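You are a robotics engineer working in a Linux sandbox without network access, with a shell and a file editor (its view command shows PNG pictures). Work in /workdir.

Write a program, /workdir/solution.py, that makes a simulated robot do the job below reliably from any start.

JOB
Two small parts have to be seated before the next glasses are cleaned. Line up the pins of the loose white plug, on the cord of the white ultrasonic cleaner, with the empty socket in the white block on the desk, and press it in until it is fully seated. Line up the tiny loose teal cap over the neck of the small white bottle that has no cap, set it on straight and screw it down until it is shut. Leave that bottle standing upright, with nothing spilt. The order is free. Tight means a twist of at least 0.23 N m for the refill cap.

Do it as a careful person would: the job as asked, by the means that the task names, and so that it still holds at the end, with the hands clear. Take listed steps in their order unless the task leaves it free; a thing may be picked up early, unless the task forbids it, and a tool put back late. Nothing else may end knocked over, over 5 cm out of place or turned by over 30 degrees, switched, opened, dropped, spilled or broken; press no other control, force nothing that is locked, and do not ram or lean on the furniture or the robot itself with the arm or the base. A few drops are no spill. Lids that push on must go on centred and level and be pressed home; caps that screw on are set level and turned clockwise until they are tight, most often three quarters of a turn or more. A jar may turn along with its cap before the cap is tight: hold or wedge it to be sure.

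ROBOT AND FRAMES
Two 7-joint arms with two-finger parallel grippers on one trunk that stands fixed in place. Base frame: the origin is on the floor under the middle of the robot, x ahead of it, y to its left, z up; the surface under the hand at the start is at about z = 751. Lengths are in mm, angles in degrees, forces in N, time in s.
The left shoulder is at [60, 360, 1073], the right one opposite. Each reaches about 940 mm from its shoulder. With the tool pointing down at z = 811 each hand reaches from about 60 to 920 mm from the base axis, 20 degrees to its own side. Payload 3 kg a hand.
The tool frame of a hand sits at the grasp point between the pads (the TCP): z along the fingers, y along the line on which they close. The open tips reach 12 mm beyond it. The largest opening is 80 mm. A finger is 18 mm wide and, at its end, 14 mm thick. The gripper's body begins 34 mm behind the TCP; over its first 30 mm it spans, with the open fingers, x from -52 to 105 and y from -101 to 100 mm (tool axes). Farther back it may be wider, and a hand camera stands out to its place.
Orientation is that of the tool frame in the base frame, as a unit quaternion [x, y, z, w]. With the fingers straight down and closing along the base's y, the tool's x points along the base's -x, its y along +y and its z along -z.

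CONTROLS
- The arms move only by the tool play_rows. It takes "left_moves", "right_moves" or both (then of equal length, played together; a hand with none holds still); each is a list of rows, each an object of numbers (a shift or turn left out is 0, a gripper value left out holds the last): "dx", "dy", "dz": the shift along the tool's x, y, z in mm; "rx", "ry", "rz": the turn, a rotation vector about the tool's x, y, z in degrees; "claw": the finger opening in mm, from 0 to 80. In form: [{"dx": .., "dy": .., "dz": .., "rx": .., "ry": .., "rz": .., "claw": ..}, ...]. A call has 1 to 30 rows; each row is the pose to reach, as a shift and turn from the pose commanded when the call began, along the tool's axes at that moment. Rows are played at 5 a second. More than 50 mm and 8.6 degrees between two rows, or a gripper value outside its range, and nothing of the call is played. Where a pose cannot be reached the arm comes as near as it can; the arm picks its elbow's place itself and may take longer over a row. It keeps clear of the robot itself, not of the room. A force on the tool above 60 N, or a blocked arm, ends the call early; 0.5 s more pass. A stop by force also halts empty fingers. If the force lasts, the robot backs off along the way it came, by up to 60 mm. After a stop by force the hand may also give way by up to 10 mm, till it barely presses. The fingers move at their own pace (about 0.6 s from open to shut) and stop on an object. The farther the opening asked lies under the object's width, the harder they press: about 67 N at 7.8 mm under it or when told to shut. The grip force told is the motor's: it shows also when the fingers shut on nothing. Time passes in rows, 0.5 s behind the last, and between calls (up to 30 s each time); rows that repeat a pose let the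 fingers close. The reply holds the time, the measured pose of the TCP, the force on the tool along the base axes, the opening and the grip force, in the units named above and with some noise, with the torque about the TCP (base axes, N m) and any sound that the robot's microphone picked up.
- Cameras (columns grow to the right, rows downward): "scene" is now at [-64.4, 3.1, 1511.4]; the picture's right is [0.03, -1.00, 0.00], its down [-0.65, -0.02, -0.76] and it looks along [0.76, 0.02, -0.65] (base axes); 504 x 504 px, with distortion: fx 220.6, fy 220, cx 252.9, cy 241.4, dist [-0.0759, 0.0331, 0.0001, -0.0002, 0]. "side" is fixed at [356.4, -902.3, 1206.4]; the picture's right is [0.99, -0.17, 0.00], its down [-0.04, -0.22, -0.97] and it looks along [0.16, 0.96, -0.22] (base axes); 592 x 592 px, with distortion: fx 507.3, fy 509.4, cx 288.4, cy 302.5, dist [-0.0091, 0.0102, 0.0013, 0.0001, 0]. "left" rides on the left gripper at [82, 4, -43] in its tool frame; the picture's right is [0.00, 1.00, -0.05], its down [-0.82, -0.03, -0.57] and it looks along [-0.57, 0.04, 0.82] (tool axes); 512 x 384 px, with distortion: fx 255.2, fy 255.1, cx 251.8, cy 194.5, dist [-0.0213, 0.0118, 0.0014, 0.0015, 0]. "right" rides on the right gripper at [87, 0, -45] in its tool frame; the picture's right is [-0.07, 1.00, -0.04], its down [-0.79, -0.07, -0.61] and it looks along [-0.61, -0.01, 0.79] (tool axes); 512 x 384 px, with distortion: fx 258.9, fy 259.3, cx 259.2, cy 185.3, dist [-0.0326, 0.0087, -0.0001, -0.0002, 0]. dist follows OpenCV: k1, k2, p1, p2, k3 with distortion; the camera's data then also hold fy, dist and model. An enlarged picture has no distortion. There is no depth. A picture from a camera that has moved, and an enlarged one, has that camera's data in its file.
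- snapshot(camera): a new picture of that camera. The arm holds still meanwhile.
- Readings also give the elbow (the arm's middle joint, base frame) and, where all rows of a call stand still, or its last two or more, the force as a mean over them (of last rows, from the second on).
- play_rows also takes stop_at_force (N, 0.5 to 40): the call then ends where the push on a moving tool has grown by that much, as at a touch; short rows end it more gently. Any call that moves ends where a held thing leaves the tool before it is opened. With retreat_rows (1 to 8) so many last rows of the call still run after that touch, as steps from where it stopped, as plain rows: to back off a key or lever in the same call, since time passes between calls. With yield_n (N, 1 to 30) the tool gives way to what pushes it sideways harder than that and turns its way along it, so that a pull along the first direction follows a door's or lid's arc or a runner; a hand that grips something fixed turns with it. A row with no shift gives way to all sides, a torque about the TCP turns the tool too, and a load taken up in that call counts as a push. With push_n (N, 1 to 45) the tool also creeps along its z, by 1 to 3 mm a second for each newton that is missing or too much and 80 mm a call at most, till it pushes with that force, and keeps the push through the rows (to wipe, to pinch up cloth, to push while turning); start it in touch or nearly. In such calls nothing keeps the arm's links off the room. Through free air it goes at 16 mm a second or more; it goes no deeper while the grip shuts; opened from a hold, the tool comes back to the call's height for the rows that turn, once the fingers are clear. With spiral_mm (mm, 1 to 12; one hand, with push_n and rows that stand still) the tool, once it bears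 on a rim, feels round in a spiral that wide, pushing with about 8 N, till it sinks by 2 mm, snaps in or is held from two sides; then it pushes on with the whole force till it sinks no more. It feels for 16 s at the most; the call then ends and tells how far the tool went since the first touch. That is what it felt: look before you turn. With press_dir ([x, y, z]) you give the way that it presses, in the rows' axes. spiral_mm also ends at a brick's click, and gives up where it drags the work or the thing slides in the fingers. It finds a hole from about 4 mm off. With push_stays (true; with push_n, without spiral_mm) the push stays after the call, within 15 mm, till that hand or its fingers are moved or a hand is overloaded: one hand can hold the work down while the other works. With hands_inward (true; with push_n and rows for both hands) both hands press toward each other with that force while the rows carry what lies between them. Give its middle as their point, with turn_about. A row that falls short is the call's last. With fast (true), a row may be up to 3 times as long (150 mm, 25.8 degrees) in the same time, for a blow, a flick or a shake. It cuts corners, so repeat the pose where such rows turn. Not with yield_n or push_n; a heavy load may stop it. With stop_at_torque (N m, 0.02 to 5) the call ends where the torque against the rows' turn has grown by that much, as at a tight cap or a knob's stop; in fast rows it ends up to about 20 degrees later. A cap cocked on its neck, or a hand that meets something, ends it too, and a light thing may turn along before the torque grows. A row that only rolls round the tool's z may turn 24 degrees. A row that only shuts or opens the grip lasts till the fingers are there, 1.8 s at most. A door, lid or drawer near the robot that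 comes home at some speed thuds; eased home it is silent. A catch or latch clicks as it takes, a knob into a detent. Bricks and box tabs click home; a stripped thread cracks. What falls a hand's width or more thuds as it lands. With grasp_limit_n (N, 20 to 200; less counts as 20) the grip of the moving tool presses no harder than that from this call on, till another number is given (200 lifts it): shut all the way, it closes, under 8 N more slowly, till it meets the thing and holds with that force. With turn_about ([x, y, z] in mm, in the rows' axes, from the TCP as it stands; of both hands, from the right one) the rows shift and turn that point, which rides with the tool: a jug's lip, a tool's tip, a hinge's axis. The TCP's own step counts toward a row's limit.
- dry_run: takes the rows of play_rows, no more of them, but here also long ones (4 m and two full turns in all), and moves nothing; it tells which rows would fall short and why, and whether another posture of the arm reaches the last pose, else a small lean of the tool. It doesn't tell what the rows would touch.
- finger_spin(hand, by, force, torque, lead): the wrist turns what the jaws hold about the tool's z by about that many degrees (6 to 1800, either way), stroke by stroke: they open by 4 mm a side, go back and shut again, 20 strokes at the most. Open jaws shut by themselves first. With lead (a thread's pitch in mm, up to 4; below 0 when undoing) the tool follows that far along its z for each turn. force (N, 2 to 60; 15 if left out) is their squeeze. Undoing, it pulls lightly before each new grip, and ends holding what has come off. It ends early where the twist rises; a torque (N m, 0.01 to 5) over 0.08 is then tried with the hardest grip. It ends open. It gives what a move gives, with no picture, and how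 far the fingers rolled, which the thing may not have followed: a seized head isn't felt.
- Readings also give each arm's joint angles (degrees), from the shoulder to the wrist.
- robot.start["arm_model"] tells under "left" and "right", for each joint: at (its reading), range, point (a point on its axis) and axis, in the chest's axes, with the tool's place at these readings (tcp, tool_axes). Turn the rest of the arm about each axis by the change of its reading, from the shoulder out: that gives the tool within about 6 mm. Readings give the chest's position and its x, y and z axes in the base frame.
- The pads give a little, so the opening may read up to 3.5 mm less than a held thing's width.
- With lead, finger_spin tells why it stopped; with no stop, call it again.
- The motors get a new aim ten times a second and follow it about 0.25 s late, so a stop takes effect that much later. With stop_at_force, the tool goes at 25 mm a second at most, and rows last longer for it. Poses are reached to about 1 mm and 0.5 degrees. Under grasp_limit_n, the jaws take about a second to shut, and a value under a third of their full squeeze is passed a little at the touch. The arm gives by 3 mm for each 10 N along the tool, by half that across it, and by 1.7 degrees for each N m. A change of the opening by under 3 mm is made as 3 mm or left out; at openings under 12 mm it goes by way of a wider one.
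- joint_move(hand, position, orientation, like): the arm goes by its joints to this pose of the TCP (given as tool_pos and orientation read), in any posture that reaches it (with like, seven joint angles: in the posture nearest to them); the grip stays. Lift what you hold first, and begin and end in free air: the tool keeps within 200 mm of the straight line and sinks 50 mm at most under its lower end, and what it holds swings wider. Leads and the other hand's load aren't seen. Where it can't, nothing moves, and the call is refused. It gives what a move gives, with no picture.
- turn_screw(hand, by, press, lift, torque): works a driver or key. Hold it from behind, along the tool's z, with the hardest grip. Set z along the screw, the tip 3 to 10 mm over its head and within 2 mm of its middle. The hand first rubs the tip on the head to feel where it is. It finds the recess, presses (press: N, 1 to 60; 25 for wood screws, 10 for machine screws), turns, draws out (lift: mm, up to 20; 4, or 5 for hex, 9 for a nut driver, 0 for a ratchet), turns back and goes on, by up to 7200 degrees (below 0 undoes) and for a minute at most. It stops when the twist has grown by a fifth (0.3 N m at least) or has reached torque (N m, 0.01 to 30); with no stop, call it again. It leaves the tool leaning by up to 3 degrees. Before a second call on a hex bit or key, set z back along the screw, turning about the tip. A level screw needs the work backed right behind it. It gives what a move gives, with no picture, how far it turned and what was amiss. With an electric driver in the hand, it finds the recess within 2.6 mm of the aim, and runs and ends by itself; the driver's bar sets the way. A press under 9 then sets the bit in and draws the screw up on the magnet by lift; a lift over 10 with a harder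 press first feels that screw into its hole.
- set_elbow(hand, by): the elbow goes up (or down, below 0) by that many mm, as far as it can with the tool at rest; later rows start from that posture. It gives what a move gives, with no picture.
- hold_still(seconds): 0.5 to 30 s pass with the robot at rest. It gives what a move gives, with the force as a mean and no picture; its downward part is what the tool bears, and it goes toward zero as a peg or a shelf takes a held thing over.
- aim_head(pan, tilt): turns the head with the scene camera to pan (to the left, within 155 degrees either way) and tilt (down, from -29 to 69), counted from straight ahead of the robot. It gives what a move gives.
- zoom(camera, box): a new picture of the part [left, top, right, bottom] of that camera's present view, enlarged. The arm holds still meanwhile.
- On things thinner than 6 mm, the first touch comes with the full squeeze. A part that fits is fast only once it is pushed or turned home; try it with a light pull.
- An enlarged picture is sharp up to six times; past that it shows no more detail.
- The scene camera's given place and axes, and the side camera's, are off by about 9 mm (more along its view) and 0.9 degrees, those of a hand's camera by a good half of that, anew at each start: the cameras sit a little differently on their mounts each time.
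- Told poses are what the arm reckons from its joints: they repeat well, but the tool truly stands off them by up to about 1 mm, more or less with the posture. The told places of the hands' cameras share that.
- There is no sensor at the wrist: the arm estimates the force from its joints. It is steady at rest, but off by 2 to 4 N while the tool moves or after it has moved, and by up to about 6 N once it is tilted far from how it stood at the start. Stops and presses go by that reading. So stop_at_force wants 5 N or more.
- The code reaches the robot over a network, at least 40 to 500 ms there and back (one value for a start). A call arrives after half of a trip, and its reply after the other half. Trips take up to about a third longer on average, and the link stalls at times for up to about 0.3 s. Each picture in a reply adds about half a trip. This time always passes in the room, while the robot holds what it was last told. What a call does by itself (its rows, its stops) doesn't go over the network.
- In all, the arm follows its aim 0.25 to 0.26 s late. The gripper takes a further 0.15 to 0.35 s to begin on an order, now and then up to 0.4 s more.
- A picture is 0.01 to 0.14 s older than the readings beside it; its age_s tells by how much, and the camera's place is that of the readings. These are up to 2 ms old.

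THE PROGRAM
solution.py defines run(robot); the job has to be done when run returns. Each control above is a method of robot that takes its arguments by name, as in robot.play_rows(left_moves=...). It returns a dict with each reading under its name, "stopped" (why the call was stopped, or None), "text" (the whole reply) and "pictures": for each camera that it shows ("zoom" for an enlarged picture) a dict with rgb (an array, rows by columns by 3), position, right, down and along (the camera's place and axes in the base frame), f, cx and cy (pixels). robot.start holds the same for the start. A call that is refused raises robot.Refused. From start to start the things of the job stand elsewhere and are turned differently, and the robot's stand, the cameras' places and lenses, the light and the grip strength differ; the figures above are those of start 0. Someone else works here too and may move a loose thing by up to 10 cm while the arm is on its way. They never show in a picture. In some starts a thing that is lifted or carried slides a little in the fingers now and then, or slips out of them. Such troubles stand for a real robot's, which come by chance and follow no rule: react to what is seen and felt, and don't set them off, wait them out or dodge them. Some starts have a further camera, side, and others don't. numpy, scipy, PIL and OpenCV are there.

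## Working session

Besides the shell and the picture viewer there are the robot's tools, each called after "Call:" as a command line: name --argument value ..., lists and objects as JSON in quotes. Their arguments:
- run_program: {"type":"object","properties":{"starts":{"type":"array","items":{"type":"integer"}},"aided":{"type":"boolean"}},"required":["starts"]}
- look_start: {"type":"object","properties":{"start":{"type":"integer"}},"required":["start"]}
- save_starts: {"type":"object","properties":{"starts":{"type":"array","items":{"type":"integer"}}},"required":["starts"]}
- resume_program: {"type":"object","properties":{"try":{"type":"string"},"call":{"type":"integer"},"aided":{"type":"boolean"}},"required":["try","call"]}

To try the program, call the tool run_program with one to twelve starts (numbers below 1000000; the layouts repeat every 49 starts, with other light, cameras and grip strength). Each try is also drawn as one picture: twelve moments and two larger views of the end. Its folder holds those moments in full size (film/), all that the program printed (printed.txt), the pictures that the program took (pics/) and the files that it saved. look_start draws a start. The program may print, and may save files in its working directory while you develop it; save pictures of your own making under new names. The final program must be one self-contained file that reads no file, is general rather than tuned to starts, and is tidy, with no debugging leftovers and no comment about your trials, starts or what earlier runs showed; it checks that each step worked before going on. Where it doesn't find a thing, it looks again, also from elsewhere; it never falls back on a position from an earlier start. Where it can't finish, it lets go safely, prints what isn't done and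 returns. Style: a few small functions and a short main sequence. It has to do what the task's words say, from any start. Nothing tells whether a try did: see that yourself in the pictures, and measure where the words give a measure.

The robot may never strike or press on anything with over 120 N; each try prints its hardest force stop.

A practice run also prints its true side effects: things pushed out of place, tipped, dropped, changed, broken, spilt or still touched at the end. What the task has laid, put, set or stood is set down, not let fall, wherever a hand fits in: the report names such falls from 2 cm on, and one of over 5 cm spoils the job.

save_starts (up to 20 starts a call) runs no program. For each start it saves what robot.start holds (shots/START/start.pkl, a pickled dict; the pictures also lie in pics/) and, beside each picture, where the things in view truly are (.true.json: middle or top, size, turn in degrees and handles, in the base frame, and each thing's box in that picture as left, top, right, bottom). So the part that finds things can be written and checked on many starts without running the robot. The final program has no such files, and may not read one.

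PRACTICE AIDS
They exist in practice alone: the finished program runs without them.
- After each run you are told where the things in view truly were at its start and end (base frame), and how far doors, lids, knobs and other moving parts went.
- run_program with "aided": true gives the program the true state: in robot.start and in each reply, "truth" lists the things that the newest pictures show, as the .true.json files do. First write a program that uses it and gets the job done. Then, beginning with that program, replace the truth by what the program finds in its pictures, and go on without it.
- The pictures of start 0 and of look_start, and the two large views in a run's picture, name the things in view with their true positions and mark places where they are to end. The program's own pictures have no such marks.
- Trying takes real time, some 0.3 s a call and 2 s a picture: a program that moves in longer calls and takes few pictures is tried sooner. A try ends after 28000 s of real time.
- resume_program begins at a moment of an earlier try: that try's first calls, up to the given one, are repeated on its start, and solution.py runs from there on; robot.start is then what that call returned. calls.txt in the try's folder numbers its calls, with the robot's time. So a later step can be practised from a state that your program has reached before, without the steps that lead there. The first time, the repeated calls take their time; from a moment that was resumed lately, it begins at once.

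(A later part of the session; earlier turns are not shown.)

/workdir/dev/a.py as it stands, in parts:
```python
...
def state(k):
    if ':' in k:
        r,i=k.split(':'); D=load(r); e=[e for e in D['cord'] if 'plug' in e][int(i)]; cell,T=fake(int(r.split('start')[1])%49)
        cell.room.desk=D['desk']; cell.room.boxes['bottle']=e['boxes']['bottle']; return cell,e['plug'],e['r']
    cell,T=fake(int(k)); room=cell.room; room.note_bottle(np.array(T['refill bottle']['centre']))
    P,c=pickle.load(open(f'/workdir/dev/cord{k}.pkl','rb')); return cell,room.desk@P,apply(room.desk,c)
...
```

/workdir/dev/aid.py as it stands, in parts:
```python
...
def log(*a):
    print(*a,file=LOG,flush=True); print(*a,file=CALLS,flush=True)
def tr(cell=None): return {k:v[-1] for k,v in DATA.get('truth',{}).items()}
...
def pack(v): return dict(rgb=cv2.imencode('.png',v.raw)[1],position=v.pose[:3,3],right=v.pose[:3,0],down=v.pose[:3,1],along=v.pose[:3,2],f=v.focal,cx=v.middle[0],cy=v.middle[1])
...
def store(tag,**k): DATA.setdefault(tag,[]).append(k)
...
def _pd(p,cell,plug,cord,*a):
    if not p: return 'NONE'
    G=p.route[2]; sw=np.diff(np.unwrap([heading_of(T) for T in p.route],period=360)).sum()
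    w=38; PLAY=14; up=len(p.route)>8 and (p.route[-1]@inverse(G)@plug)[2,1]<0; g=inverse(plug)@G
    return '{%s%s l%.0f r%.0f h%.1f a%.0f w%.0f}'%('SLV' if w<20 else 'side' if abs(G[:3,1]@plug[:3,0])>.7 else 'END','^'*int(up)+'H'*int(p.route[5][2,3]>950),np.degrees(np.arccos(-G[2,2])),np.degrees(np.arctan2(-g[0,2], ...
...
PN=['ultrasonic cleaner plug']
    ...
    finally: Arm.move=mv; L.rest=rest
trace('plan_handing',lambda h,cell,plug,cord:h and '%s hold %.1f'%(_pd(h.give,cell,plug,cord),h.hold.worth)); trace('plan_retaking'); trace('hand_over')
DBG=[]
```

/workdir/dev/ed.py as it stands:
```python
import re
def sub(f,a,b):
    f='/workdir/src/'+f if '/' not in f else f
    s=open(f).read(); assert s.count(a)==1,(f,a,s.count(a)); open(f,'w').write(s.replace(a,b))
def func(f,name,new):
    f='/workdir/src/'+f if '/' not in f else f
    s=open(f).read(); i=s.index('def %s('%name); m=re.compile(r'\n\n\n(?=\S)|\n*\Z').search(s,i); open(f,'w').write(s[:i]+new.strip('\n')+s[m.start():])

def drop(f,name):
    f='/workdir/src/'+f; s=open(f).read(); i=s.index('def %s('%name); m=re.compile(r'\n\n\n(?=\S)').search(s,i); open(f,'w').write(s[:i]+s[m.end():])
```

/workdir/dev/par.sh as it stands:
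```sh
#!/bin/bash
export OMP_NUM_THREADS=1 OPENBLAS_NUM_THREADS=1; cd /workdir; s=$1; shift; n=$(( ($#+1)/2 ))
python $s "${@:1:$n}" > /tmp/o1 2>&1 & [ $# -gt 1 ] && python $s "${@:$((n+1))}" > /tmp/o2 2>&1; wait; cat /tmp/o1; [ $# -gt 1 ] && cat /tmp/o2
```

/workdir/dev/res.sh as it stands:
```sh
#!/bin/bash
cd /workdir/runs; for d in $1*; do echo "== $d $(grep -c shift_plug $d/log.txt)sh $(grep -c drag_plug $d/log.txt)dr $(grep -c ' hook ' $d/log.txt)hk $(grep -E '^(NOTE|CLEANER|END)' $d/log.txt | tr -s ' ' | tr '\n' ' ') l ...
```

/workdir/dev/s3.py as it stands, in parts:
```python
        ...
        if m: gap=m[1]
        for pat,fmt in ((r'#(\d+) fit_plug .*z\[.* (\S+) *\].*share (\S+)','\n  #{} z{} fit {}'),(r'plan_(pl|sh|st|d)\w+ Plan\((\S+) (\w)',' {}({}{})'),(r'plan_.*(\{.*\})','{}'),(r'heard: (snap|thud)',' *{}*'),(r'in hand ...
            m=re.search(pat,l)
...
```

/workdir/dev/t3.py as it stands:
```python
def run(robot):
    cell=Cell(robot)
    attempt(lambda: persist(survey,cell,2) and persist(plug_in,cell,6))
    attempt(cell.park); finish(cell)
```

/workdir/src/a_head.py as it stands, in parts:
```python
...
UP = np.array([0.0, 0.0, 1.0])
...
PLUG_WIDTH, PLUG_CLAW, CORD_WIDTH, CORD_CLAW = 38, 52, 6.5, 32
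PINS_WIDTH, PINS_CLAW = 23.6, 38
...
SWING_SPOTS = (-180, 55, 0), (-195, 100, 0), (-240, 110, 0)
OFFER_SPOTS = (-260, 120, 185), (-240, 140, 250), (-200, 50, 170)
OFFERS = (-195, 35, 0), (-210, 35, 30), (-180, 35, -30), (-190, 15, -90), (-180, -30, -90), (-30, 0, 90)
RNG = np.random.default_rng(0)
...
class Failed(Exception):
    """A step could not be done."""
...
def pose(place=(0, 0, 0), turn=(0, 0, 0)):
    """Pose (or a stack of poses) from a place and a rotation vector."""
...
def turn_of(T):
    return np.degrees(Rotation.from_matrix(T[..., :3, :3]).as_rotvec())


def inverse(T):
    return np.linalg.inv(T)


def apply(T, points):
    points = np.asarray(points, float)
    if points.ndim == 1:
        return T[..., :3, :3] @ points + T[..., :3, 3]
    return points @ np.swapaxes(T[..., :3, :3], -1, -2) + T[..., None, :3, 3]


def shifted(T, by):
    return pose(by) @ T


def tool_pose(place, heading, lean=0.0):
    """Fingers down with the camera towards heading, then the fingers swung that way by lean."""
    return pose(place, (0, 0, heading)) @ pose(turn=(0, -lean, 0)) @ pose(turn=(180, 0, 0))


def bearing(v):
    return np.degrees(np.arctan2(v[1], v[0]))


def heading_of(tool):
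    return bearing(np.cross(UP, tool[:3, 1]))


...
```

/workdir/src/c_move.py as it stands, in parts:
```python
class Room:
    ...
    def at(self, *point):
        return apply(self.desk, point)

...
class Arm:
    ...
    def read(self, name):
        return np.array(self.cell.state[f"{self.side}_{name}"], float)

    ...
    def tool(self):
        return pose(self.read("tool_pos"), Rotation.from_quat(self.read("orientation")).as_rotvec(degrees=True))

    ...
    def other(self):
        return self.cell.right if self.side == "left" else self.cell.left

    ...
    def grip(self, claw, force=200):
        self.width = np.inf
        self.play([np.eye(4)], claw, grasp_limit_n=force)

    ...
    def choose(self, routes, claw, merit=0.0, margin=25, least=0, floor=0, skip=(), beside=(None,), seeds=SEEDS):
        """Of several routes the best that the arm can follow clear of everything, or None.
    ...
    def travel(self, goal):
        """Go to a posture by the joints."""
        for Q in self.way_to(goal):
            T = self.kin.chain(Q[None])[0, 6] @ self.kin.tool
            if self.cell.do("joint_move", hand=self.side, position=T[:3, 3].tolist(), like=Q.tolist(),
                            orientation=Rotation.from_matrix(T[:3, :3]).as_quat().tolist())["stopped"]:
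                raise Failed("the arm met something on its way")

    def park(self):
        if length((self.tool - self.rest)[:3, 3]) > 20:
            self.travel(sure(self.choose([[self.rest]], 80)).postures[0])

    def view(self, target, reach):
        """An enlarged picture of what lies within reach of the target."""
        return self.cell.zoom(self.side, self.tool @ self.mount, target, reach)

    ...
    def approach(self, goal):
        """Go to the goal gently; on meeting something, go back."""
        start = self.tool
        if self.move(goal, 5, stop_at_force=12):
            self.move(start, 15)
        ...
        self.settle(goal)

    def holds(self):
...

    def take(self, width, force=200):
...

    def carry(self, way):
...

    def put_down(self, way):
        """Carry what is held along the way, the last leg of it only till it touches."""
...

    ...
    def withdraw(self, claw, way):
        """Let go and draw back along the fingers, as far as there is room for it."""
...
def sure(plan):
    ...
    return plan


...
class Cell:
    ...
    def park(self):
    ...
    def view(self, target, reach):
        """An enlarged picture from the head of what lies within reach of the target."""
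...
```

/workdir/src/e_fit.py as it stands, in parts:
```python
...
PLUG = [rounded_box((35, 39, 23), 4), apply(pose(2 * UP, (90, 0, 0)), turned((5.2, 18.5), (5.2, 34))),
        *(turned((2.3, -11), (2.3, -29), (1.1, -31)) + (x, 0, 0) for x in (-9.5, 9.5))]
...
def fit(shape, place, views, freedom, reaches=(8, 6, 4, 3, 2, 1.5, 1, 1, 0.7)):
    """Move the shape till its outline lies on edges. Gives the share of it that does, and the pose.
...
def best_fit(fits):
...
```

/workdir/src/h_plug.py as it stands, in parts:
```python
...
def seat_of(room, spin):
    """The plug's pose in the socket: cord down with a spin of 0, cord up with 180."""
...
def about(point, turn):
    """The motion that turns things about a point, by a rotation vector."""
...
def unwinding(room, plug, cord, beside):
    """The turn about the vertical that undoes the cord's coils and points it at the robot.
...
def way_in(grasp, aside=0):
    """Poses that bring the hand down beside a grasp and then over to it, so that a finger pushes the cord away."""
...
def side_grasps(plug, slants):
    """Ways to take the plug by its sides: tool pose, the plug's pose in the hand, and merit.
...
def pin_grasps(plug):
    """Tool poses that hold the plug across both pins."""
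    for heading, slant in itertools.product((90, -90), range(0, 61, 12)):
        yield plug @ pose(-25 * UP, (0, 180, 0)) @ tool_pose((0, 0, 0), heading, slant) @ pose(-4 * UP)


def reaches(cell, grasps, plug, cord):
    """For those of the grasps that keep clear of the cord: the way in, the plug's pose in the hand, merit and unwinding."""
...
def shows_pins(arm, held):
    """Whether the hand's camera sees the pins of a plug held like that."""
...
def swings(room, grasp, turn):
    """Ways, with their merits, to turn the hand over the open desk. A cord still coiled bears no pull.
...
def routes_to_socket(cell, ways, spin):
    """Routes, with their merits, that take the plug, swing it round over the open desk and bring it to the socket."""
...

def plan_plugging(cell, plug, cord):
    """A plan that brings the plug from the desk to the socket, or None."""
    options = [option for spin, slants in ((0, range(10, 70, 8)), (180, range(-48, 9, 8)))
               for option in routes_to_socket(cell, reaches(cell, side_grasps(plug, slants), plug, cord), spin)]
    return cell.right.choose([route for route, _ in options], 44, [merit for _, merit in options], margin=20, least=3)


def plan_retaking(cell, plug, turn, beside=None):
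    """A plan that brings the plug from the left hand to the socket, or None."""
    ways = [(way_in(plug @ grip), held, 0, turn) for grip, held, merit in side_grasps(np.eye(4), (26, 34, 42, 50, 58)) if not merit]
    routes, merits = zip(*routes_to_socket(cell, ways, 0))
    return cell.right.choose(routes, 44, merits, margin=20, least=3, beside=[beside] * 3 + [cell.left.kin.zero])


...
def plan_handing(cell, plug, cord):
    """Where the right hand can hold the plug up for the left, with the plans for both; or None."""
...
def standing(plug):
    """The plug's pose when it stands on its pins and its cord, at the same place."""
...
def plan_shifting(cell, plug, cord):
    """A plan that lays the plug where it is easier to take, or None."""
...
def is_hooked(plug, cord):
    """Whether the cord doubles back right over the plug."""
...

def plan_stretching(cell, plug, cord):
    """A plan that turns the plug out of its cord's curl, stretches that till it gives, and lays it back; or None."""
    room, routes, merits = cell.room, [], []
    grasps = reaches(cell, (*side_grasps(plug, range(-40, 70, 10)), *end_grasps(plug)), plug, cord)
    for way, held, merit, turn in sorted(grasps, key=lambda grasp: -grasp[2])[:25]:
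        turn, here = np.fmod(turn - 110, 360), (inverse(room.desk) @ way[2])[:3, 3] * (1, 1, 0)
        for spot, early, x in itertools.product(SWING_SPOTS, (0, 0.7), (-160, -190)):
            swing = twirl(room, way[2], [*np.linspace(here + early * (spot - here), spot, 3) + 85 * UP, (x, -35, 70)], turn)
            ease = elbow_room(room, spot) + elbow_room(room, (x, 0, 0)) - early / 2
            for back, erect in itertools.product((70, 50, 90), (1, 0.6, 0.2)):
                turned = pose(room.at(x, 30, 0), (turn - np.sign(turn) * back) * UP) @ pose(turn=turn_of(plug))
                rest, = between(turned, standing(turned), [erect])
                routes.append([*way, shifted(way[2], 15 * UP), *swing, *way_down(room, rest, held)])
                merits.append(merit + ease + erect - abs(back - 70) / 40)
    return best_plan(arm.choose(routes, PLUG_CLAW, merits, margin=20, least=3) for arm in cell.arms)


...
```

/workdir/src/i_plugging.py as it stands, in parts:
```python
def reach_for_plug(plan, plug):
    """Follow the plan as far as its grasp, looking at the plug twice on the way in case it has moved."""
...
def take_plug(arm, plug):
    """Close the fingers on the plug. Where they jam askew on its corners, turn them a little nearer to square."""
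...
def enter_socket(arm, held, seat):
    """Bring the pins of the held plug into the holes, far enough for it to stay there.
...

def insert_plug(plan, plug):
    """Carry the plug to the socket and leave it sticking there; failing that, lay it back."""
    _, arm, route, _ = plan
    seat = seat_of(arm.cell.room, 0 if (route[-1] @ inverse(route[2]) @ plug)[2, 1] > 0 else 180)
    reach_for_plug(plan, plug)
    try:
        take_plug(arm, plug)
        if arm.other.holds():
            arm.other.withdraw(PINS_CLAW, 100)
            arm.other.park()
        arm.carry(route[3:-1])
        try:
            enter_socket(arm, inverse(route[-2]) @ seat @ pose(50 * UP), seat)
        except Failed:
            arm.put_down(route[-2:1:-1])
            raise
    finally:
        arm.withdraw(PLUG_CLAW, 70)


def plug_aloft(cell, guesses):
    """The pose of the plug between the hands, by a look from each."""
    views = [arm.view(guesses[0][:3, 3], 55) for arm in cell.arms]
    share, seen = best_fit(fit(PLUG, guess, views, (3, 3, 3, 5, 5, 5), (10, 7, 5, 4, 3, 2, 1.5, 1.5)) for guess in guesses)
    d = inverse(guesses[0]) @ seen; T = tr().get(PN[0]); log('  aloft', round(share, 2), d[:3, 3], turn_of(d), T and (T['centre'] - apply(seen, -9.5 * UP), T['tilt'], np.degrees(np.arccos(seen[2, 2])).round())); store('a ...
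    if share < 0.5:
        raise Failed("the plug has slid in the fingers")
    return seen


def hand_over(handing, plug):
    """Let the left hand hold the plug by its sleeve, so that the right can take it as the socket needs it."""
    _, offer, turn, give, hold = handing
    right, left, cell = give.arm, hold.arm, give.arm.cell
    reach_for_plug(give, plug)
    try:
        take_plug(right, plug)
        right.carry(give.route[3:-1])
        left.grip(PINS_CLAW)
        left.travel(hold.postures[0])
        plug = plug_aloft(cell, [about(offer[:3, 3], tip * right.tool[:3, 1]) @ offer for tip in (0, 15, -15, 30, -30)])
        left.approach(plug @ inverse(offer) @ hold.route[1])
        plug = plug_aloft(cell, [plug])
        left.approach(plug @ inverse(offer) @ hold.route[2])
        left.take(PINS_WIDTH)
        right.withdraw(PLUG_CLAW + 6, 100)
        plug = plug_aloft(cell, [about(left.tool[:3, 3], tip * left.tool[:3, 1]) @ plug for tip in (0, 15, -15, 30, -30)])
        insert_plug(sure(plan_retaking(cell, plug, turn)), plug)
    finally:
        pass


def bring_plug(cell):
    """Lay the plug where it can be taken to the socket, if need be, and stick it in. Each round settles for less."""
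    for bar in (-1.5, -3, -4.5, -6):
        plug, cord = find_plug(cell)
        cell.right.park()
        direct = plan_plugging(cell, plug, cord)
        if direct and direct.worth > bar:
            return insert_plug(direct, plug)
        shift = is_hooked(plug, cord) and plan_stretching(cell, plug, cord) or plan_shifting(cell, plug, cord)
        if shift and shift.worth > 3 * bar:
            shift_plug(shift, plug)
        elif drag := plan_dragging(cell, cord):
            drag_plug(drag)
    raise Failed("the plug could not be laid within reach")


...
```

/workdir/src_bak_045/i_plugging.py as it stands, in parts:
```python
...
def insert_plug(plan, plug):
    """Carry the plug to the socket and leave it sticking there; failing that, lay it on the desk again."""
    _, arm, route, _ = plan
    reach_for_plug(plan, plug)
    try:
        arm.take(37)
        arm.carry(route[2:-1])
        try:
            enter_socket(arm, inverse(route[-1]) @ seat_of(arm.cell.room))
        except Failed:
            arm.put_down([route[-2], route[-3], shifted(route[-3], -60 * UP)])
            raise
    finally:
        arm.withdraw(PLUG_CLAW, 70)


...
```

```bash
cd /workdir && python - <<'E'
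exec(open('dev/ed.py').read())
sub('a_head.py','OFFER_SPOTS = (-260, 120, 185), (-240, 140, 250), (-200, 50, 170)','OFFER_SPOTS = (-250, 110, 185), (-235, 145, 235)')
sub('a_head.py',' (-180, -30, -90),','')
sub('h_plug.py','pose(-25 * UP, (0, 180, 0))','pose(-26 * UP, (0, 180, 0))')
func('i_plugging.py','insert_plug','''
def let_go(arm):
    """Take the hand away from the plug. If it alone holds the plug, it first sets that down on the open desk."""
    if arm.holds() and not arm.other.holds():
        routes = [[arm.tool, *(tool_pose(arm.cell.room.at(x, y, z), heading_of(arm.tool), lean) for z in (110, 15))]
                  for x, y, _ in SWING_SPOTS for lean in (0, 30, -30)]
        if plan := arm.choose(routes, PLUG_CLAW, seeds=()):
            with contextlib.suppress(Failed):
                arm.put_down(plan.route[1:])
    arm.withdraw(PLUG_CLAW + 4, 100)


def insert_plug(plan, plug):
    """Carry the plug to the socket and leave it sticking there."""
    _, arm, route, _ = plan
    seat = seat_of(arm.cell.room, 0 if (route[-1] @ inverse(route[2]) @ plug)[2, 1] > 0 else 180)
    reach_for_plug(plan, plug)
    try:
        take_plug(arm, plug)
        if arm.other.holds():
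            let_go(arm.other)
            arm.other.park()
        arm.carry(route[3:-1])
        enter_socket(arm, inverse(route[-2]) @ seat @ pose(50 * UP), seat)
    except Failed:
        let_go(arm)
        raise
    arm.withdraw(PLUG_CLAW, 70)
''')
func('i_plugging.py','plug_aloft','''
def plug_aloft(holder, plug):
    """The true pose of the plug that is held up between the hands, by a look from each."""
    views = [arm.view(plug[:3, 3], 55) for arm in holder.cell.arms]
    guesses = [shifted(about(holder.tool[:3, 3], tip * holder.tool[:3, 1]) @ plug, -slide * UP)
               for slide, tip in itertools.product((0, 12), (0, 20, -20))]
    share, seen = best_fit(fit(PLUG, guess, views, (3, 3, 3, 5, 5, 5), (10, 7, 5, 4, 3, 2, 1.5, 1.5)) for guess in guesses)
    d = inverse(plug) @ seen; T = tr().get(PN[0]); log('  aloft', round(share, 2), d[:3, 3], turn_of(d), T and (T['centre'] - apply(seen, -9.5 * UP), T['tilt'], int(np.degrees(np.arccos(seen[2, 2]))))); store('aloft', views=[pack(v) for v in views], guesses=guesses, seen=seen, truth=T)  # DEBUG
    if share < 0.5:
        raise Failed("the plug has slid in the fingers")
    return seen
''')
func('i_plugging.py','hand_over','''
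def hand_over(handing, plug):
    """Let the left hand hold the plug by its pins, for the right to take it as the socket needs it; and stick it in."""
    _, offer, turn, give, hold = handing
    right, left = give.arm, hold.arm
    reach_for_plug(give, plug)
    try:
        take_plug(right, plug)
        right.carry(give.route[3:-1])
        left.grip(PINS_CLAW)
        left.travel(hold.postures[0])
        plug = offer
        for stop in hold.route[1:]:
            plug = plug_aloft(right, plug)
            left.approach(plug @ inverse(offer) @ stop)
        left.take(PINS_WIDTH)
    except Failed:
        let_go(left)
        raise
    finally:
        let_go(right)
    try:
        plug = plug_aloft(left, plug)
        insert_plug(sure(plan_retaking(left.cell, plug, turn)), plug)
    finally:
        if left.holds():
            let_go(left)
''')
E
cat > /tmp/al.py <<'E'
import sys
ARGS=sys.argv[1:]
__name__='x'
exec(open('/workdir/dev/a.py').read())
for st in ARGS:
    cell,plug,cord=state(st); DBG=[]; t=time.time(); P=inverse(cell.room.desk)@plug
    o=list(routes_to_socket(cell, reaches(cell, side_grasps(plug, range(10,70,8)), plug, cord), 0))
    d=cell.right.choose([r for r,_ in o],44,[m for _,m in o],margin=20,least=3)
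    r=plan_handing(cell,plug,cord) if not d or d.worth<0.5 else None
    print(st[-6:],P[:2,3].round(),'nose %.0f roll %.0f turn %.0f'%(bearing(P[:3,1]),np.degrees(np.arctan2(-plug[2,0],plug[2,2])),unwinding(cell.room,plug,cord,0)),'HOOK'*int(is_hooked(plug,cord)),'D',d and '%.1f %s'%(d.worth,_pd(d,0,plug,cord)),'H',r and '%.1f %s t%d z%d'%(r.worth,_pd(r.give,0,plug,cord),r.turn,r.offer[2,3]-cell.room.desk[2,3]),'%.0fs'%(time.time()-t),flush=True)
E
time dev/par.sh /tmp/al.py $(ls dev/cord[0-9]*.pkl | sed 's/[^0-9]//g' | sort -n)
```

```text
0 [-222.  200.] nose -52 roll -1 turn -308  D -3.3 {sideH l60 r24 h2.3 a0 w74} H -1.2 {END^ l29 r24 h0.0 a0 w-338} t30 z235 19s
1 [ 26. 205.] nose 172 roll 0 turn -172  D None H None 7s
3 [-264.  130.] nose 111 roll -0 turn 249  D 1.4 {side l1 r0 h0.0 a0 w249} H None 1s
4 [-114.  148.] nose -98 roll 1 turn -262  D -0.0 {side l29 r18 h0.0 a-0 w-240} H -1.0 {sideH l31 r20 h0.0 a0 w-75} t195 z252 12s
8 [-16. 140.] nose 130 roll -1 turn -130  D None H None 4s
9 [-231.   72.] nose -66 roll 7 turn -294  D None H 0.7 {sideH l6 r-0 h0.0 a-0 w-218} t190 z242 65s
13 [-163.  163.] nose 50 roll 2 turn 310  D None H 1.6 {side l7 r-2 h0.7 a0 w126} t195 z252 25s
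17 [-216.  173.] nose 171 roll -38 turn -171  D None H -0.3 {side l24 r22 h0.0 a-0 w-29} t30 z235 19s
18 [-149.   88.] nose 54 roll 0 turn 306 HOOK D None H 0.1 {END l30 r-24 h0.0 a0 w116} t190 z242 12s
20 [-228.  134.] nose -107 roll -1 turn -253  D 0.6 {side l56 r13 h0.0 a0 w-242} H None 3s
22 [-178.  202.] nose -107 roll -0 turn -253  D 1.7 {side l24 r-0 h0.0 a0 w-253} H None 1s
23 [-68. 107.] nose 50 roll 1 turn -50  D None H None 17s
28 [-118.  174.] nose 62 roll 1 turn 298  D None H 0.6 {side l26 r-5 h0.0 a0 w29} t190 z242 14s
32 [-251.  232.] nose -58 roll -1 turn -302  D None H -6.5 {sideH l55 r18 h3.9 a-0 w113} t30 z185 17s
33 [ 35. 188.] nose -27 roll -4 turn 27  D None H None 6s
34 [  0. 179.] nose -146 roll 2 turn -214  D 0.2 {side l40 r17 h0.0 a0 w-203} H None 8s
35 [-191.  203.] nose -156 roll -0 turn -204  D 1.5 {side l33 r-10 h0.0 a0 w-216} H None 1s
36 [-233.  176.] nose 40 roll 70 turn 320  D None H 0.9 {END l22 r-48 h0.0 a0 w110} t210 z252 13s
37 [-227.  181.] nose -18 roll -2 turn 378 HOOK D None H -1.8 {END^ l35 r24 h0.2 a0 w-372} t30 z235 11s
38 [-193.  143.] nose 152 roll 1 turn -152  D 2.2 {side l22 r-0 h0.0 a0 w-153} H None 1s
39 [-189.  191.] nose -51 roll -1 turn -309  D None H -4.0 {sideH l5 r1 h3.8 a-0 w-218} t190 z242 11s
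40 [-278.  174.] nose 165 roll 1 turn -165  D 1.1 {side l34 r0 h0.0 a-0 w-165} H None 3s
42 [-133.  182.] nose 108 roll 0 turn -108  D 0.1 {side l26 r-7 h0.0 a0 w-120} H -0.7 {sideH l24 r-6 h0.0 a0 w48} t210 z202 12s
43 [-217.   91.] nose 30 roll -1 turn 330 HOOK D None H 0.4 {END l37 r-36 h0.0 a0 w135} t195 z252 18s
44 [-19. 136.] nose -78 roll 0 turn 78  D None H -5.0 {END l40 r36 h3.7 a0 w-112} t190 z242 5s
45 [ 23. 148.] nose 157 roll 0 turn -157  D None H -1.5 {sideH l51 r-0 h0.0 a0 w-77} t190 z242 8s
46 [-61. 131.] nose 153 roll 1 turn -153  D -0.4 {side l38 r-29 h0.0 a0 w-176} H -1.2 {sideH l52 r-43 h0.0 a0 w-86} t190 z242 12s
48 [-230.  177.] nose 170 roll -1 turn -170  D 1.1 {side l35 r-8 h0.0 a0 w-182} H None 1s
real	3m37.674s
user	5m24.290s
sys	0m0.847s
```

```bash
cd /workdir && python - <<'E'
exec(open('dev/ed.py').read())
drop('h_plug.py','plan_stretching'); drop('h_plug.py','is_hooked'); drop('h_plug.py','routes_to_socket')
func('h_plug.py','seat_of','''
def seat_of(room):
    """The plug's pose in the socket, with its cord hanging down."""
    return room.desk @ pose((-11.5, 0, 80), (0, 0, -90)) @ pose(turn=(90, 0, 0))
''')
func('h_plug.py','plan_plugging','''
def plan_carrying(cell, ways, beside=(None,)):
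    """A plan that takes the plug in one of these ways, swings it round over the open desk and brings it to the socket."""
    routes, merits = [], []
    for way, held, merit, turn in ways:
        ends = [seat_of(cell.room) @ pose(out * UP) @ inverse(held) for out in (50, 11)]
        merit += shows_pins(cell.right, held) / 3 - 2 * (ends[0][2, 2] + 0.65) ** 2
        for swing, ease in swings(cell.room, standing(way[2] @ held) @ inverse(held), turn):
            routes.append([*way, shifted(way[2], 20 * UP), *swing, *ends])
            merits.append(merit + ease)
    return cell.right.choose(routes, 44, merits, margin=20, least=3, beside=beside)


def plan_plugging(cell, plug, cord):
    """A plan that brings the plug straight from the desk to the socket, or None."""
    return plan_carrying(cell, reaches(cell, side_grasps(plug, range(10, 70, 8)), plug, cord))
''')
func('h_plug.py','plan_retaking','''
def plan_retaking(cell, plug, turn, beside=None):
    """A plan that brings the plug from the left hand to the socket, or None."""
    ways = [(way_in(plug @ grip), held, 0, turn) for grip, held, merit in side_grasps(np.eye(4), range(26, 60, 8)) if not merit]
    return plan_carrying(cell, ways, [beside] * 3 + [cell.left.kin.zero])
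''')
sub('i_plugging.py','seat_of(arm.cell.room, 0 if (route[-1] @ inverse(route[2]) @ plug)[2, 1] > 0 else 180)','seat_of(arm.cell.room)')
sub('i_plugging.py','''        shift = is_hooked(plug, cord) and plan_stretching(cell, plug, cord) or plan_shifting(cell, plug, cord)
''','''        handing = plan_handing(cell, plug, cord)
        if handing and handing.worth > bar:
            return hand_over(handing, plug)
        shift = plan_shifting(cell, plug, cord)
''')
E
sed -i "s/trace('plan_retaking'); //" dev/aid.py
sed -i 's/persist(plug_in,cell,6)/persist(plug_in,cell,3)/' dev/t3.py
sed -i "s/plan_(pl|sh|st|d)/plan_(pl|sh|st|d|h)/; s/(r'in hand (\\\\S+)',' h{}')/&,(r'aloft (\\\\S+)',' a{}')/" dev/s3.py; grep -c aloft dev/s3.py
dev/mk.sh dev/t3.py
```

```text
1
```

Call:
run_program --starts '[454,469,466,477,459,484]' --aided true

```text
start 454: the program ran to its end; ended at 388 s after 221 calls; force stops 0; side effects: none; picture: runs/085_start454/film.png
truly, at the start (base frame, mm): ultrasonic cleaner plug middle [746.0, -56.0, 762.0], turned -43.0 degrees; socket middle [909.0, -231.0, 821.0], turned -93.0 degrees; refill bottle middle [535.0, 182.0, 793.0], turned -49.0 degrees; cleaner start button middle [679.0, 116.0, 825.0], slid to -0.0 (shut 0.0, open 2.0); ultrasonic cleaner cord middle [748.0, -59.0, 771.0]; cleaner lid middle [743.0, 173.0, 834.0], turned to -0.0 degrees (shut 0.0, open 98.0); refill cap middle [527.0, -88.0, 748.0], turned -54.0 degrees
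truly, at the end (base frame, mm): ultrasonic cleaner plug middle [896.0, -230.0, 821.0], turned -93.0 degrees; socket middle [909.0, -231.0, 821.0], turned -93.0 degrees; refill bottle middle [535.0, 182.0, 793.0], turned -49.0 degrees; measuring jug middle [547.0, 569.0, 814.0], turned -93.0 degrees
truly, parts that move: cleaner start button slides from 0 (shut) to 2 (open) mm: -0 at the start, -0 to -0 on the way, -0 at the end; cleaner lid turns from 0 (shut) to 98 (open) degrees: -0 at the start, -0 to -0 on the way, -0 at the end; reading glasses left temple turns from 84 (shut) to 0 (open) degrees: 0 at the start, 0 to 0 on the way, 0 at the end; reading glasses right temple turns from 88 (shut) to 0 (open) degrees: 0 at the start, 0 to 0 on the way, 0 at the end; desk lamp switch slides from 0 (shut) to 2 (open) mm: -0 at the start, -0 to -0 on the way, -0 at the end; top pedestal drawer slides from 0 (shut) to 455 (open) mm: 0 at the start, 0 to 0 on the way, 0 at the end; computer power button slides from 0 (shut) to 2 (open) mm: -0 at the start, -0 to -0 on the way, -0 at the end

start 469: the program ran to its end; ended at 357 s after 232 calls; force stops 0; side effects: none; picture: runs/085_start469/film.png
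truly, at the start (base frame, mm): ultrasonic cleaner plug middle [786.0, 75.0, 760.0], turned -25.0 degrees; socket middle [921.0, -96.0, 819.0], turned -87.0 degrees; refill bottle middle [417.0, -42.0, 791.0], turned 52.0 degrees; cleaner start button middle [659.0, 227.0, 823.0], slid to -0.0 (shut 0.0, open 2.0); cleaner lid middle [717.0, 290.0, 832.0], turned to -0.0 degrees (shut 0.0, open 98.0); ultrasonic cleaner middle [706.0, 289.0, 781.0], turned -87.0 degrees; refill cap middle [530.0, 12.0, 746.0], turned -91.0 degrees; keyboard middle [912.0, 216.0, 1028.0], turned -92.0 degrees; ultrasonic cleaner cord middle [768.0, 60.0, 764.0]
truly, at the end (base frame, mm): ultrasonic cleaner plug middle [908.0, -96.0, 819.0], turned -87.0 degrees; socket middle [921.0, -96.0, 819.0], turned -87.0 degrees; refill bottle middle [417.0, -42.0, 791.0], turned 52.0 degrees; refill cap middle [631.0, 584.0, 840.0], turned -100.0 degrees; measuring jug middle [483.0, 665.0, 811.0], turned -87.0 degrees
truly, parts that move: cleaner start button slides from 0 (shut) to 2 (open) mm: -0 at the start, -0 to -0 on the way, -0 at the end; cleaner lid turns from 0 (shut) to 98 (open) degrees: -0 at the start, -0 to -0 on the way, -0 at the end; reading glasses left temple turns from 84 (shut) to 0 (open) degrees: 0 at the start, 0 to 0 on the way, 0 at the end; reading glasses right temple turns from 88 (shut) to 0 (open) degrees: 0 at the start, 0 to 0 on the way, 0 at the end; desk lamp switch slides from 0 (shut) to 2 (open) mm: -0 at the start, -0 to -0 on the way, -0 at the end; top pedestal drawer slides from 0 (shut) to 455 (open) mm: 0 at the start, 0 to 0 on the way, 0 at the end; computer power button slides from 0 (shut) to 2 (open) mm: -0 at the start, -0 to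 -0 on the way, -0 at the end

start 466: the program ran to its end; ended at 448 s after 271 calls; force stops 0; side effects: none; picture: runs/085_start466/film.png
truly, at the start (base frame, mm): ultrasonic cleaner plug middle [731.0, 28.0, 774.0], turned 13.0 degrees; socket middle [938.0, -104.0, 831.0], turned -89.0 degrees; refill bottle middle [540.0, 94.0, 803.0], turned -149.0 degrees; cleaner start button middle [683.0, 226.0, 835.0], slid to -0.0 (shut 0.0, open 2.0); cleaner lid middle [743.0, 287.0, 844.0], turned to -0.0 degrees (shut 0.0, open 98.0)
truly, at the end (base frame, mm): ultrasonic cleaner plug middle [925.0, -104.0, 831.0], turned -90.0 degrees; socket middle [938.0, -104.0, 831.0], turned -89.0 degrees; refill bottle middle [540.0, 94.0, 803.0], turned -149.0 degrees; measuring jug middle [461.0, 658.0, 824.0], turned -127.0 degrees
truly, parts that move: cleaner start button slides from 0 (shut) to 2 (open) mm: -0 at the start, -0 to -0 on the way, -0 at the end; cleaner lid turns from 0 (shut) to 98 (open) degrees: -0 at the start, -0 to -0 on the way, -0 at the end; reading glasses left temple turns from 84 (shut) to 0 (open) degrees: 0 at the start, 0 to 0 on the way, 0 at the end; desk lamp switch slides from 0 (shut) to 2 (open) mm: -0 at the start, -0 to -0 on the way, -0 at the end; reading glasses right temple turns from 88 (shut) to 0 (open) degrees: 0 at the start, 0 to 0 on the way, 0 at the end; top pedestal drawer slides from 0 (shut) to 455 (open) mm: 0 at the start, 0 to 0 on the way, 0 at the end
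plug_in, try 1: the plug has slid in the fingers

start 477: the program ran to its end; ended at 571 s after 295 calls; force stops 0; side effects: none; picture: runs/085_start477/film.png
truly, at the start (base frame, mm): ultrasonic cleaner plug middle [690.0, -85.0, 767.0], turned -55.0 degrees; socket middle [924.0, -294.0, 828.0], turned -96.0 degrees; refill bottle middle [580.0, 120.0, 800.0], turned -47.0 degrees; cleaner start button middle [713.0, 65.0, 832.0], slid to -0.0 (shut 0.0, open 2.0); cleaner lid middle [781.0, 118.0, 841.0], turned to -0.0 degrees (shut 0.0, open 98.0); refill cap middle [745.0, 414.0, 849.0], turned -135.0 degrees; ultrasonic cleaner middle [770.0, 120.0, 790.0], turned -96.0 degrees; empty refill bottle middle [745.0, 414.0, 801.0], turned -135.0 degrees; measuring jug middle [607.0, 525.0, 820.0], turned -96.0 degrees
truly, at the end (base frame, mm): ultrasonic cleaner plug middle [911.0, -292.0, 828.0], turned -96.0 degrees; socket middle [924.0, -294.0, 828.0], turned -96.0 degrees; refill bottle middle [580.0, 120.0, 800.0], turned -47.0 degrees; measuring jug middle [607.0, 525.0, 820.0], turned -96.0 degrees
truly, parts that move: cleaner start button slides from 0 (shut) to 2 (open) mm: -0 at the start, -0 to -0 on the way, -0 at the end; cleaner lid turns from 0 (shut) to 98 (open) degrees: -0 at the start, -0 to -0 on the way, -0 at the end; reading glasses left temple turns from 84 (shut) to 0 (open) degrees: 0 at the start, 0 to 0 on the way, 0 at the end; desk lamp switch slides from 0 (shut) to 2 (open) mm: -0 at the start, -0 to -0 on the way, -0 at the end; reading glasses right temple turns from 88 (shut) to 0 (open) degrees: 0 at the start, 0 to 0 on the way, 0 at the end; top pedestal drawer slides from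 0 (shut) to 455 (open) mm: 0 at the start, 0 to 0 on the way, 0 at the end
plug_in, try 1: what the hand carried slipped out or got caught

start 459: the program ran to its end; ended at 361 s after 228 calls; force stops 0; side effects: none; picture: runs/085_start459/film.png
truly, at the start (base frame, mm): ultrasonic cleaner plug middle [631.0, 20.0, 764.0], turned -33.0 degrees; socket middle [796.0, -62.0, 822.0], turned -87.0 degrees; refill bottle middle [342.0, 104.0, 794.0], turned -75.0 degrees; keyboard middle [779.0, 270.0, 1032.0], turned -81.0 degrees; cleaner start button middle [529.0, 258.0, 826.0], slid to -0.0 (shut 0.0, open 2.0); cleaner lid middle [587.0, 322.0, 836.0], turned to -0.0 degrees (shut 0.0, open 98.0); ultrasonic cleaner middle [576.0, 321.0, 785.0], turned -87.0 degrees; refill cap middle [419.0, 27.0, 750.0], turned -114.0 degrees
truly, at the end (base frame, mm): ultrasonic cleaner plug middle [782.0, -62.0, 822.0], turned -88.0 degrees; socket middle [796.0, -62.0, 822.0], turned -87.0 degrees; refill bottle middle [342.0, 104.0, 794.0], turned -75.0 degrees; refill cap middle [507.0, 623.0, 843.0], turned -91.0 degrees; empty refill bottle middle [507.0, 623.0, 796.0], turned -91.0 degrees
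truly, parts that move: cleaner start button slides from 0 (shut) to 2 (open) mm: -0 at the start, -0 to -0 on the way, -0 at the end; cleaner lid turns from 0 (shut) to 98 (open) degrees: -0 at the start, -0 to -0 on the way, -0 at the end; reading glasses left temple turns from 84 (shut) to 0 (open) degrees: 0 at the start, 0 to 0 on the way, 0 at the end; desk lamp switch slides from 0 (shut) to 2 (open) mm: -0 at the start, -0 to -0 on the way, -0 at the end; reading glasses right temple turns from 88 (shut) to 0 (open) degrees: 0 at the start, 0 to 0 on the way, 0 at the end; computer power button slides from 0 (shut) to 2 (open) mm: -0 at the start, -0 to -0 on the way, -0 at the end; top pedestal drawer slides from 0 (shut) to 455 (open) mm: 0 at the start, 0 to 0 on the way, 0 at the end

start 484: the program ran to its end; ended at 325 s after 231 calls; force stops 0; side effects: none; picture: runs/085_start484/film.png
truly, at the start (base frame, mm): ultrasonic cleaner plug middle [621.0, -77.0, 780.0], turned -66.0 degrees; socket middle [841.0, -188.0, 837.0], turned -96.0 degrees; refill bottle middle [349.0, -60.0, 809.0], turned 92.0 degrees; keyboard middle [865.0, 136.0, 1047.0], turned -94.0 degrees; cleaner lid middle [694.0, 223.0, 850.0], turned to -0.0 degrees (shut 0.0, open 98.0); cleaner start button middle [627.0, 169.0, 841.0], slid to -0.0 (shut 0.0, open 2.0); ultrasonic cleaner middle [683.0, 224.0, 800.0], turned -96.0 degrees; reading glasses middle [814.0, 111.0, 782.0], turned -88.0 degrees; ultrasonic cleaner cord middle [652.0, -31.0, 785.0]; lens brush middle [744.0, 379.0, 765.0], turned -52.0 degrees; reading glasses right temple middle [903.0, 183.0, 781.0], turned to 0.0 degrees (shut 88.0, open 0.0); refill cap middle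 [470.0, -45.0, 764.0], turned -80.0 degrees; refill cap middle [655.0, 532.0, 858.0], turned -94.0 degrees; reading glasses left temple middle [909.0, 47.0, 781.0], turned to 0.0 degrees (shut 84.0, open 0.0); upper controller button middle [853.0, 464.0, 806.0], slid to -0.0 (shut 0.0, open 2.0); computer mouse middle [1001.0, -87.0, 1052.0], turned -73.0 degrees
truly, at the end (base frame, mm): ultrasonic cleaner plug middle [827.0, -187.0, 837.0], turned -97.0 degrees; socket middle [841.0, -188.0, 837.0], turned -96.0 degrees; refill bottle middle [349.0, -60.0, 809.0], turned 92.0 degrees; refill cap middle [655.0, 532.0, 858.0], turned -94.0 degrees; measuring jug middle [534.0, 678.0, 830.0], turned -114.0 degrees
truly, parts that move: cleaner lid turns from 0 (shut) to 98 (open) degrees: -0 at the start, -0 to -0 on the way, -0 at the end; cleaner start button slides from 0 (shut) to 2 (open) mm: -0 at the start, -0 to -0 on the way, -0 at the end; reading glasses right temple turns from 88 (shut) to 0 (open) degrees: 0 at the start, 0 to 0 on the way, 0 at the end; reading glasses left temple turns from 84 (shut) to 0 (open) degrees: 0 at the start, 0 to 0 on the way, 0 at the end; upper controller button slides from 0 (shut) to 2 (open) mm: -0 at the start, -0 to -0 on the way, -0 at the end; desk lamp switch slides from 0 (shut) to 2 (open) mm: -0 at the start, -0 to -0 on the way, -0 at the end; top pedestal drawer slides from 0 (shut) to 455 (open) mm: 0 at the start, 0 to 0 on the way, 0 at the end; lower controller button slides from 0 (shut) to 2 (open) mm: -0 at the start, -0 to -0 on the way, -0 at the end
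```

```bash
cd /workdir; python dev/s3.py 085 | cut -c1-260; dev/res.sh 085
```

```text
085_start454:
  #86 z0.89 fit 0.94 h(1.49h){side l7 r-2 h0.8 a0 w127} c0.98 c0.89 a0.85 a0.89 a0.76 c0.96 c0.95 h0.99 touch6.4 in6.3 insert touch12.8 *snap* press
  cleaner [0. 0. 0.]
085_start459:
  #94 z0.95 fit 0.94 h(0.12h){END l30 r-24 h0.0 a-0 w116} c0.97 c0.86 a0.83 a0.82 a0.87 c0.94 c0.9 h0.96 touch11.8 in6.8 insert touch12.6 *snap* press
  cleaner [ 13. -67.   0.]
085_start466:
  #91 z0.67 fit 0.91 h(0.24h){END l25 r-36 h0.0 a0 w84} c0.92 c0.92 a0.88 a0.83 a0.45 *thud* !the plug has slid in the g56.1
  #197 z0.9 fit 0.95 pl(-0.06r){side l16 r3 h0.0 a0 w263} c0.97 c0.94 h0.93 touch12.7 in7.6 insert touch13.4 *snap* press
  cleaner [0. 0. 0.]
085_start469:
  #91 z0.9 fit 0.94 h(0.56h){side l25 r-5 h0.0 a0 w30} c0.85 c0.61 a0.9 a0.92 a0.9 c0.97 c0.96 h0.95 touch5.6 in4.3 insert touch13.2 *snap* press
  cleaner [-1. -2.  0.]
085_start477:
  #87 z0.34 fit 0.91 h(0.94h){END l22 r-48 h0.0 a0 w109} c0.88 c0.89 !what the hand carried sl g56.2
  #161 z0.45 fit 0.91 h(1.32h){END l28 r-36 h0.0 a0 w123} c0.93 c0.88 a0.88 a0.87 a0.77 c0.94 c0.96 h0.94 touch6.6 in6.6 insert touch13.4 *snap* press
  cleaner [0. 0. 0.]
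085_start484:
  #85 z1. fit 0.94 h(0.39h){END l33 r-36 h0.0 a-0 w135} c0.96 c0.91 a0.8 a0.69 a0.79 c0.87 c0.97 h0.95 touch12.9 in8.5 insert touch12.8 *snap* press
  cleaner [0. 0. 0.]
== 085_start454 0sh 0dr 0hk CLEANER moved [0. 0. 0.] END 384.1  leant: thud:0
== 085_start459 0sh 0dr 0hk CLEANER moved [ 13. -67. 0.] END 357.1  leant: thud:0
== 085_start466 0sh 0dr 0hk CLEANER moved [0. 0. 0.] END 444.3  leant: thud:1
TROUBLE plug_in the plug has slid in the fingers 
== 085_start469 0sh 0dr 0hk CLEANER moved [-1. -2. 0.] END 353.6  leant: thud:0
== 085_start477 0sh 0dr 0hk CLEANER moved [0. 0. 0.] END 566.2  leant: thud:0
TROUBLE plug_in what the hand carried slipped out or got caught 
== 085_start484 0sh 0dr 0hk CLEANER moved [0. 0. 0.] END 321.8  leant: thud:0
```

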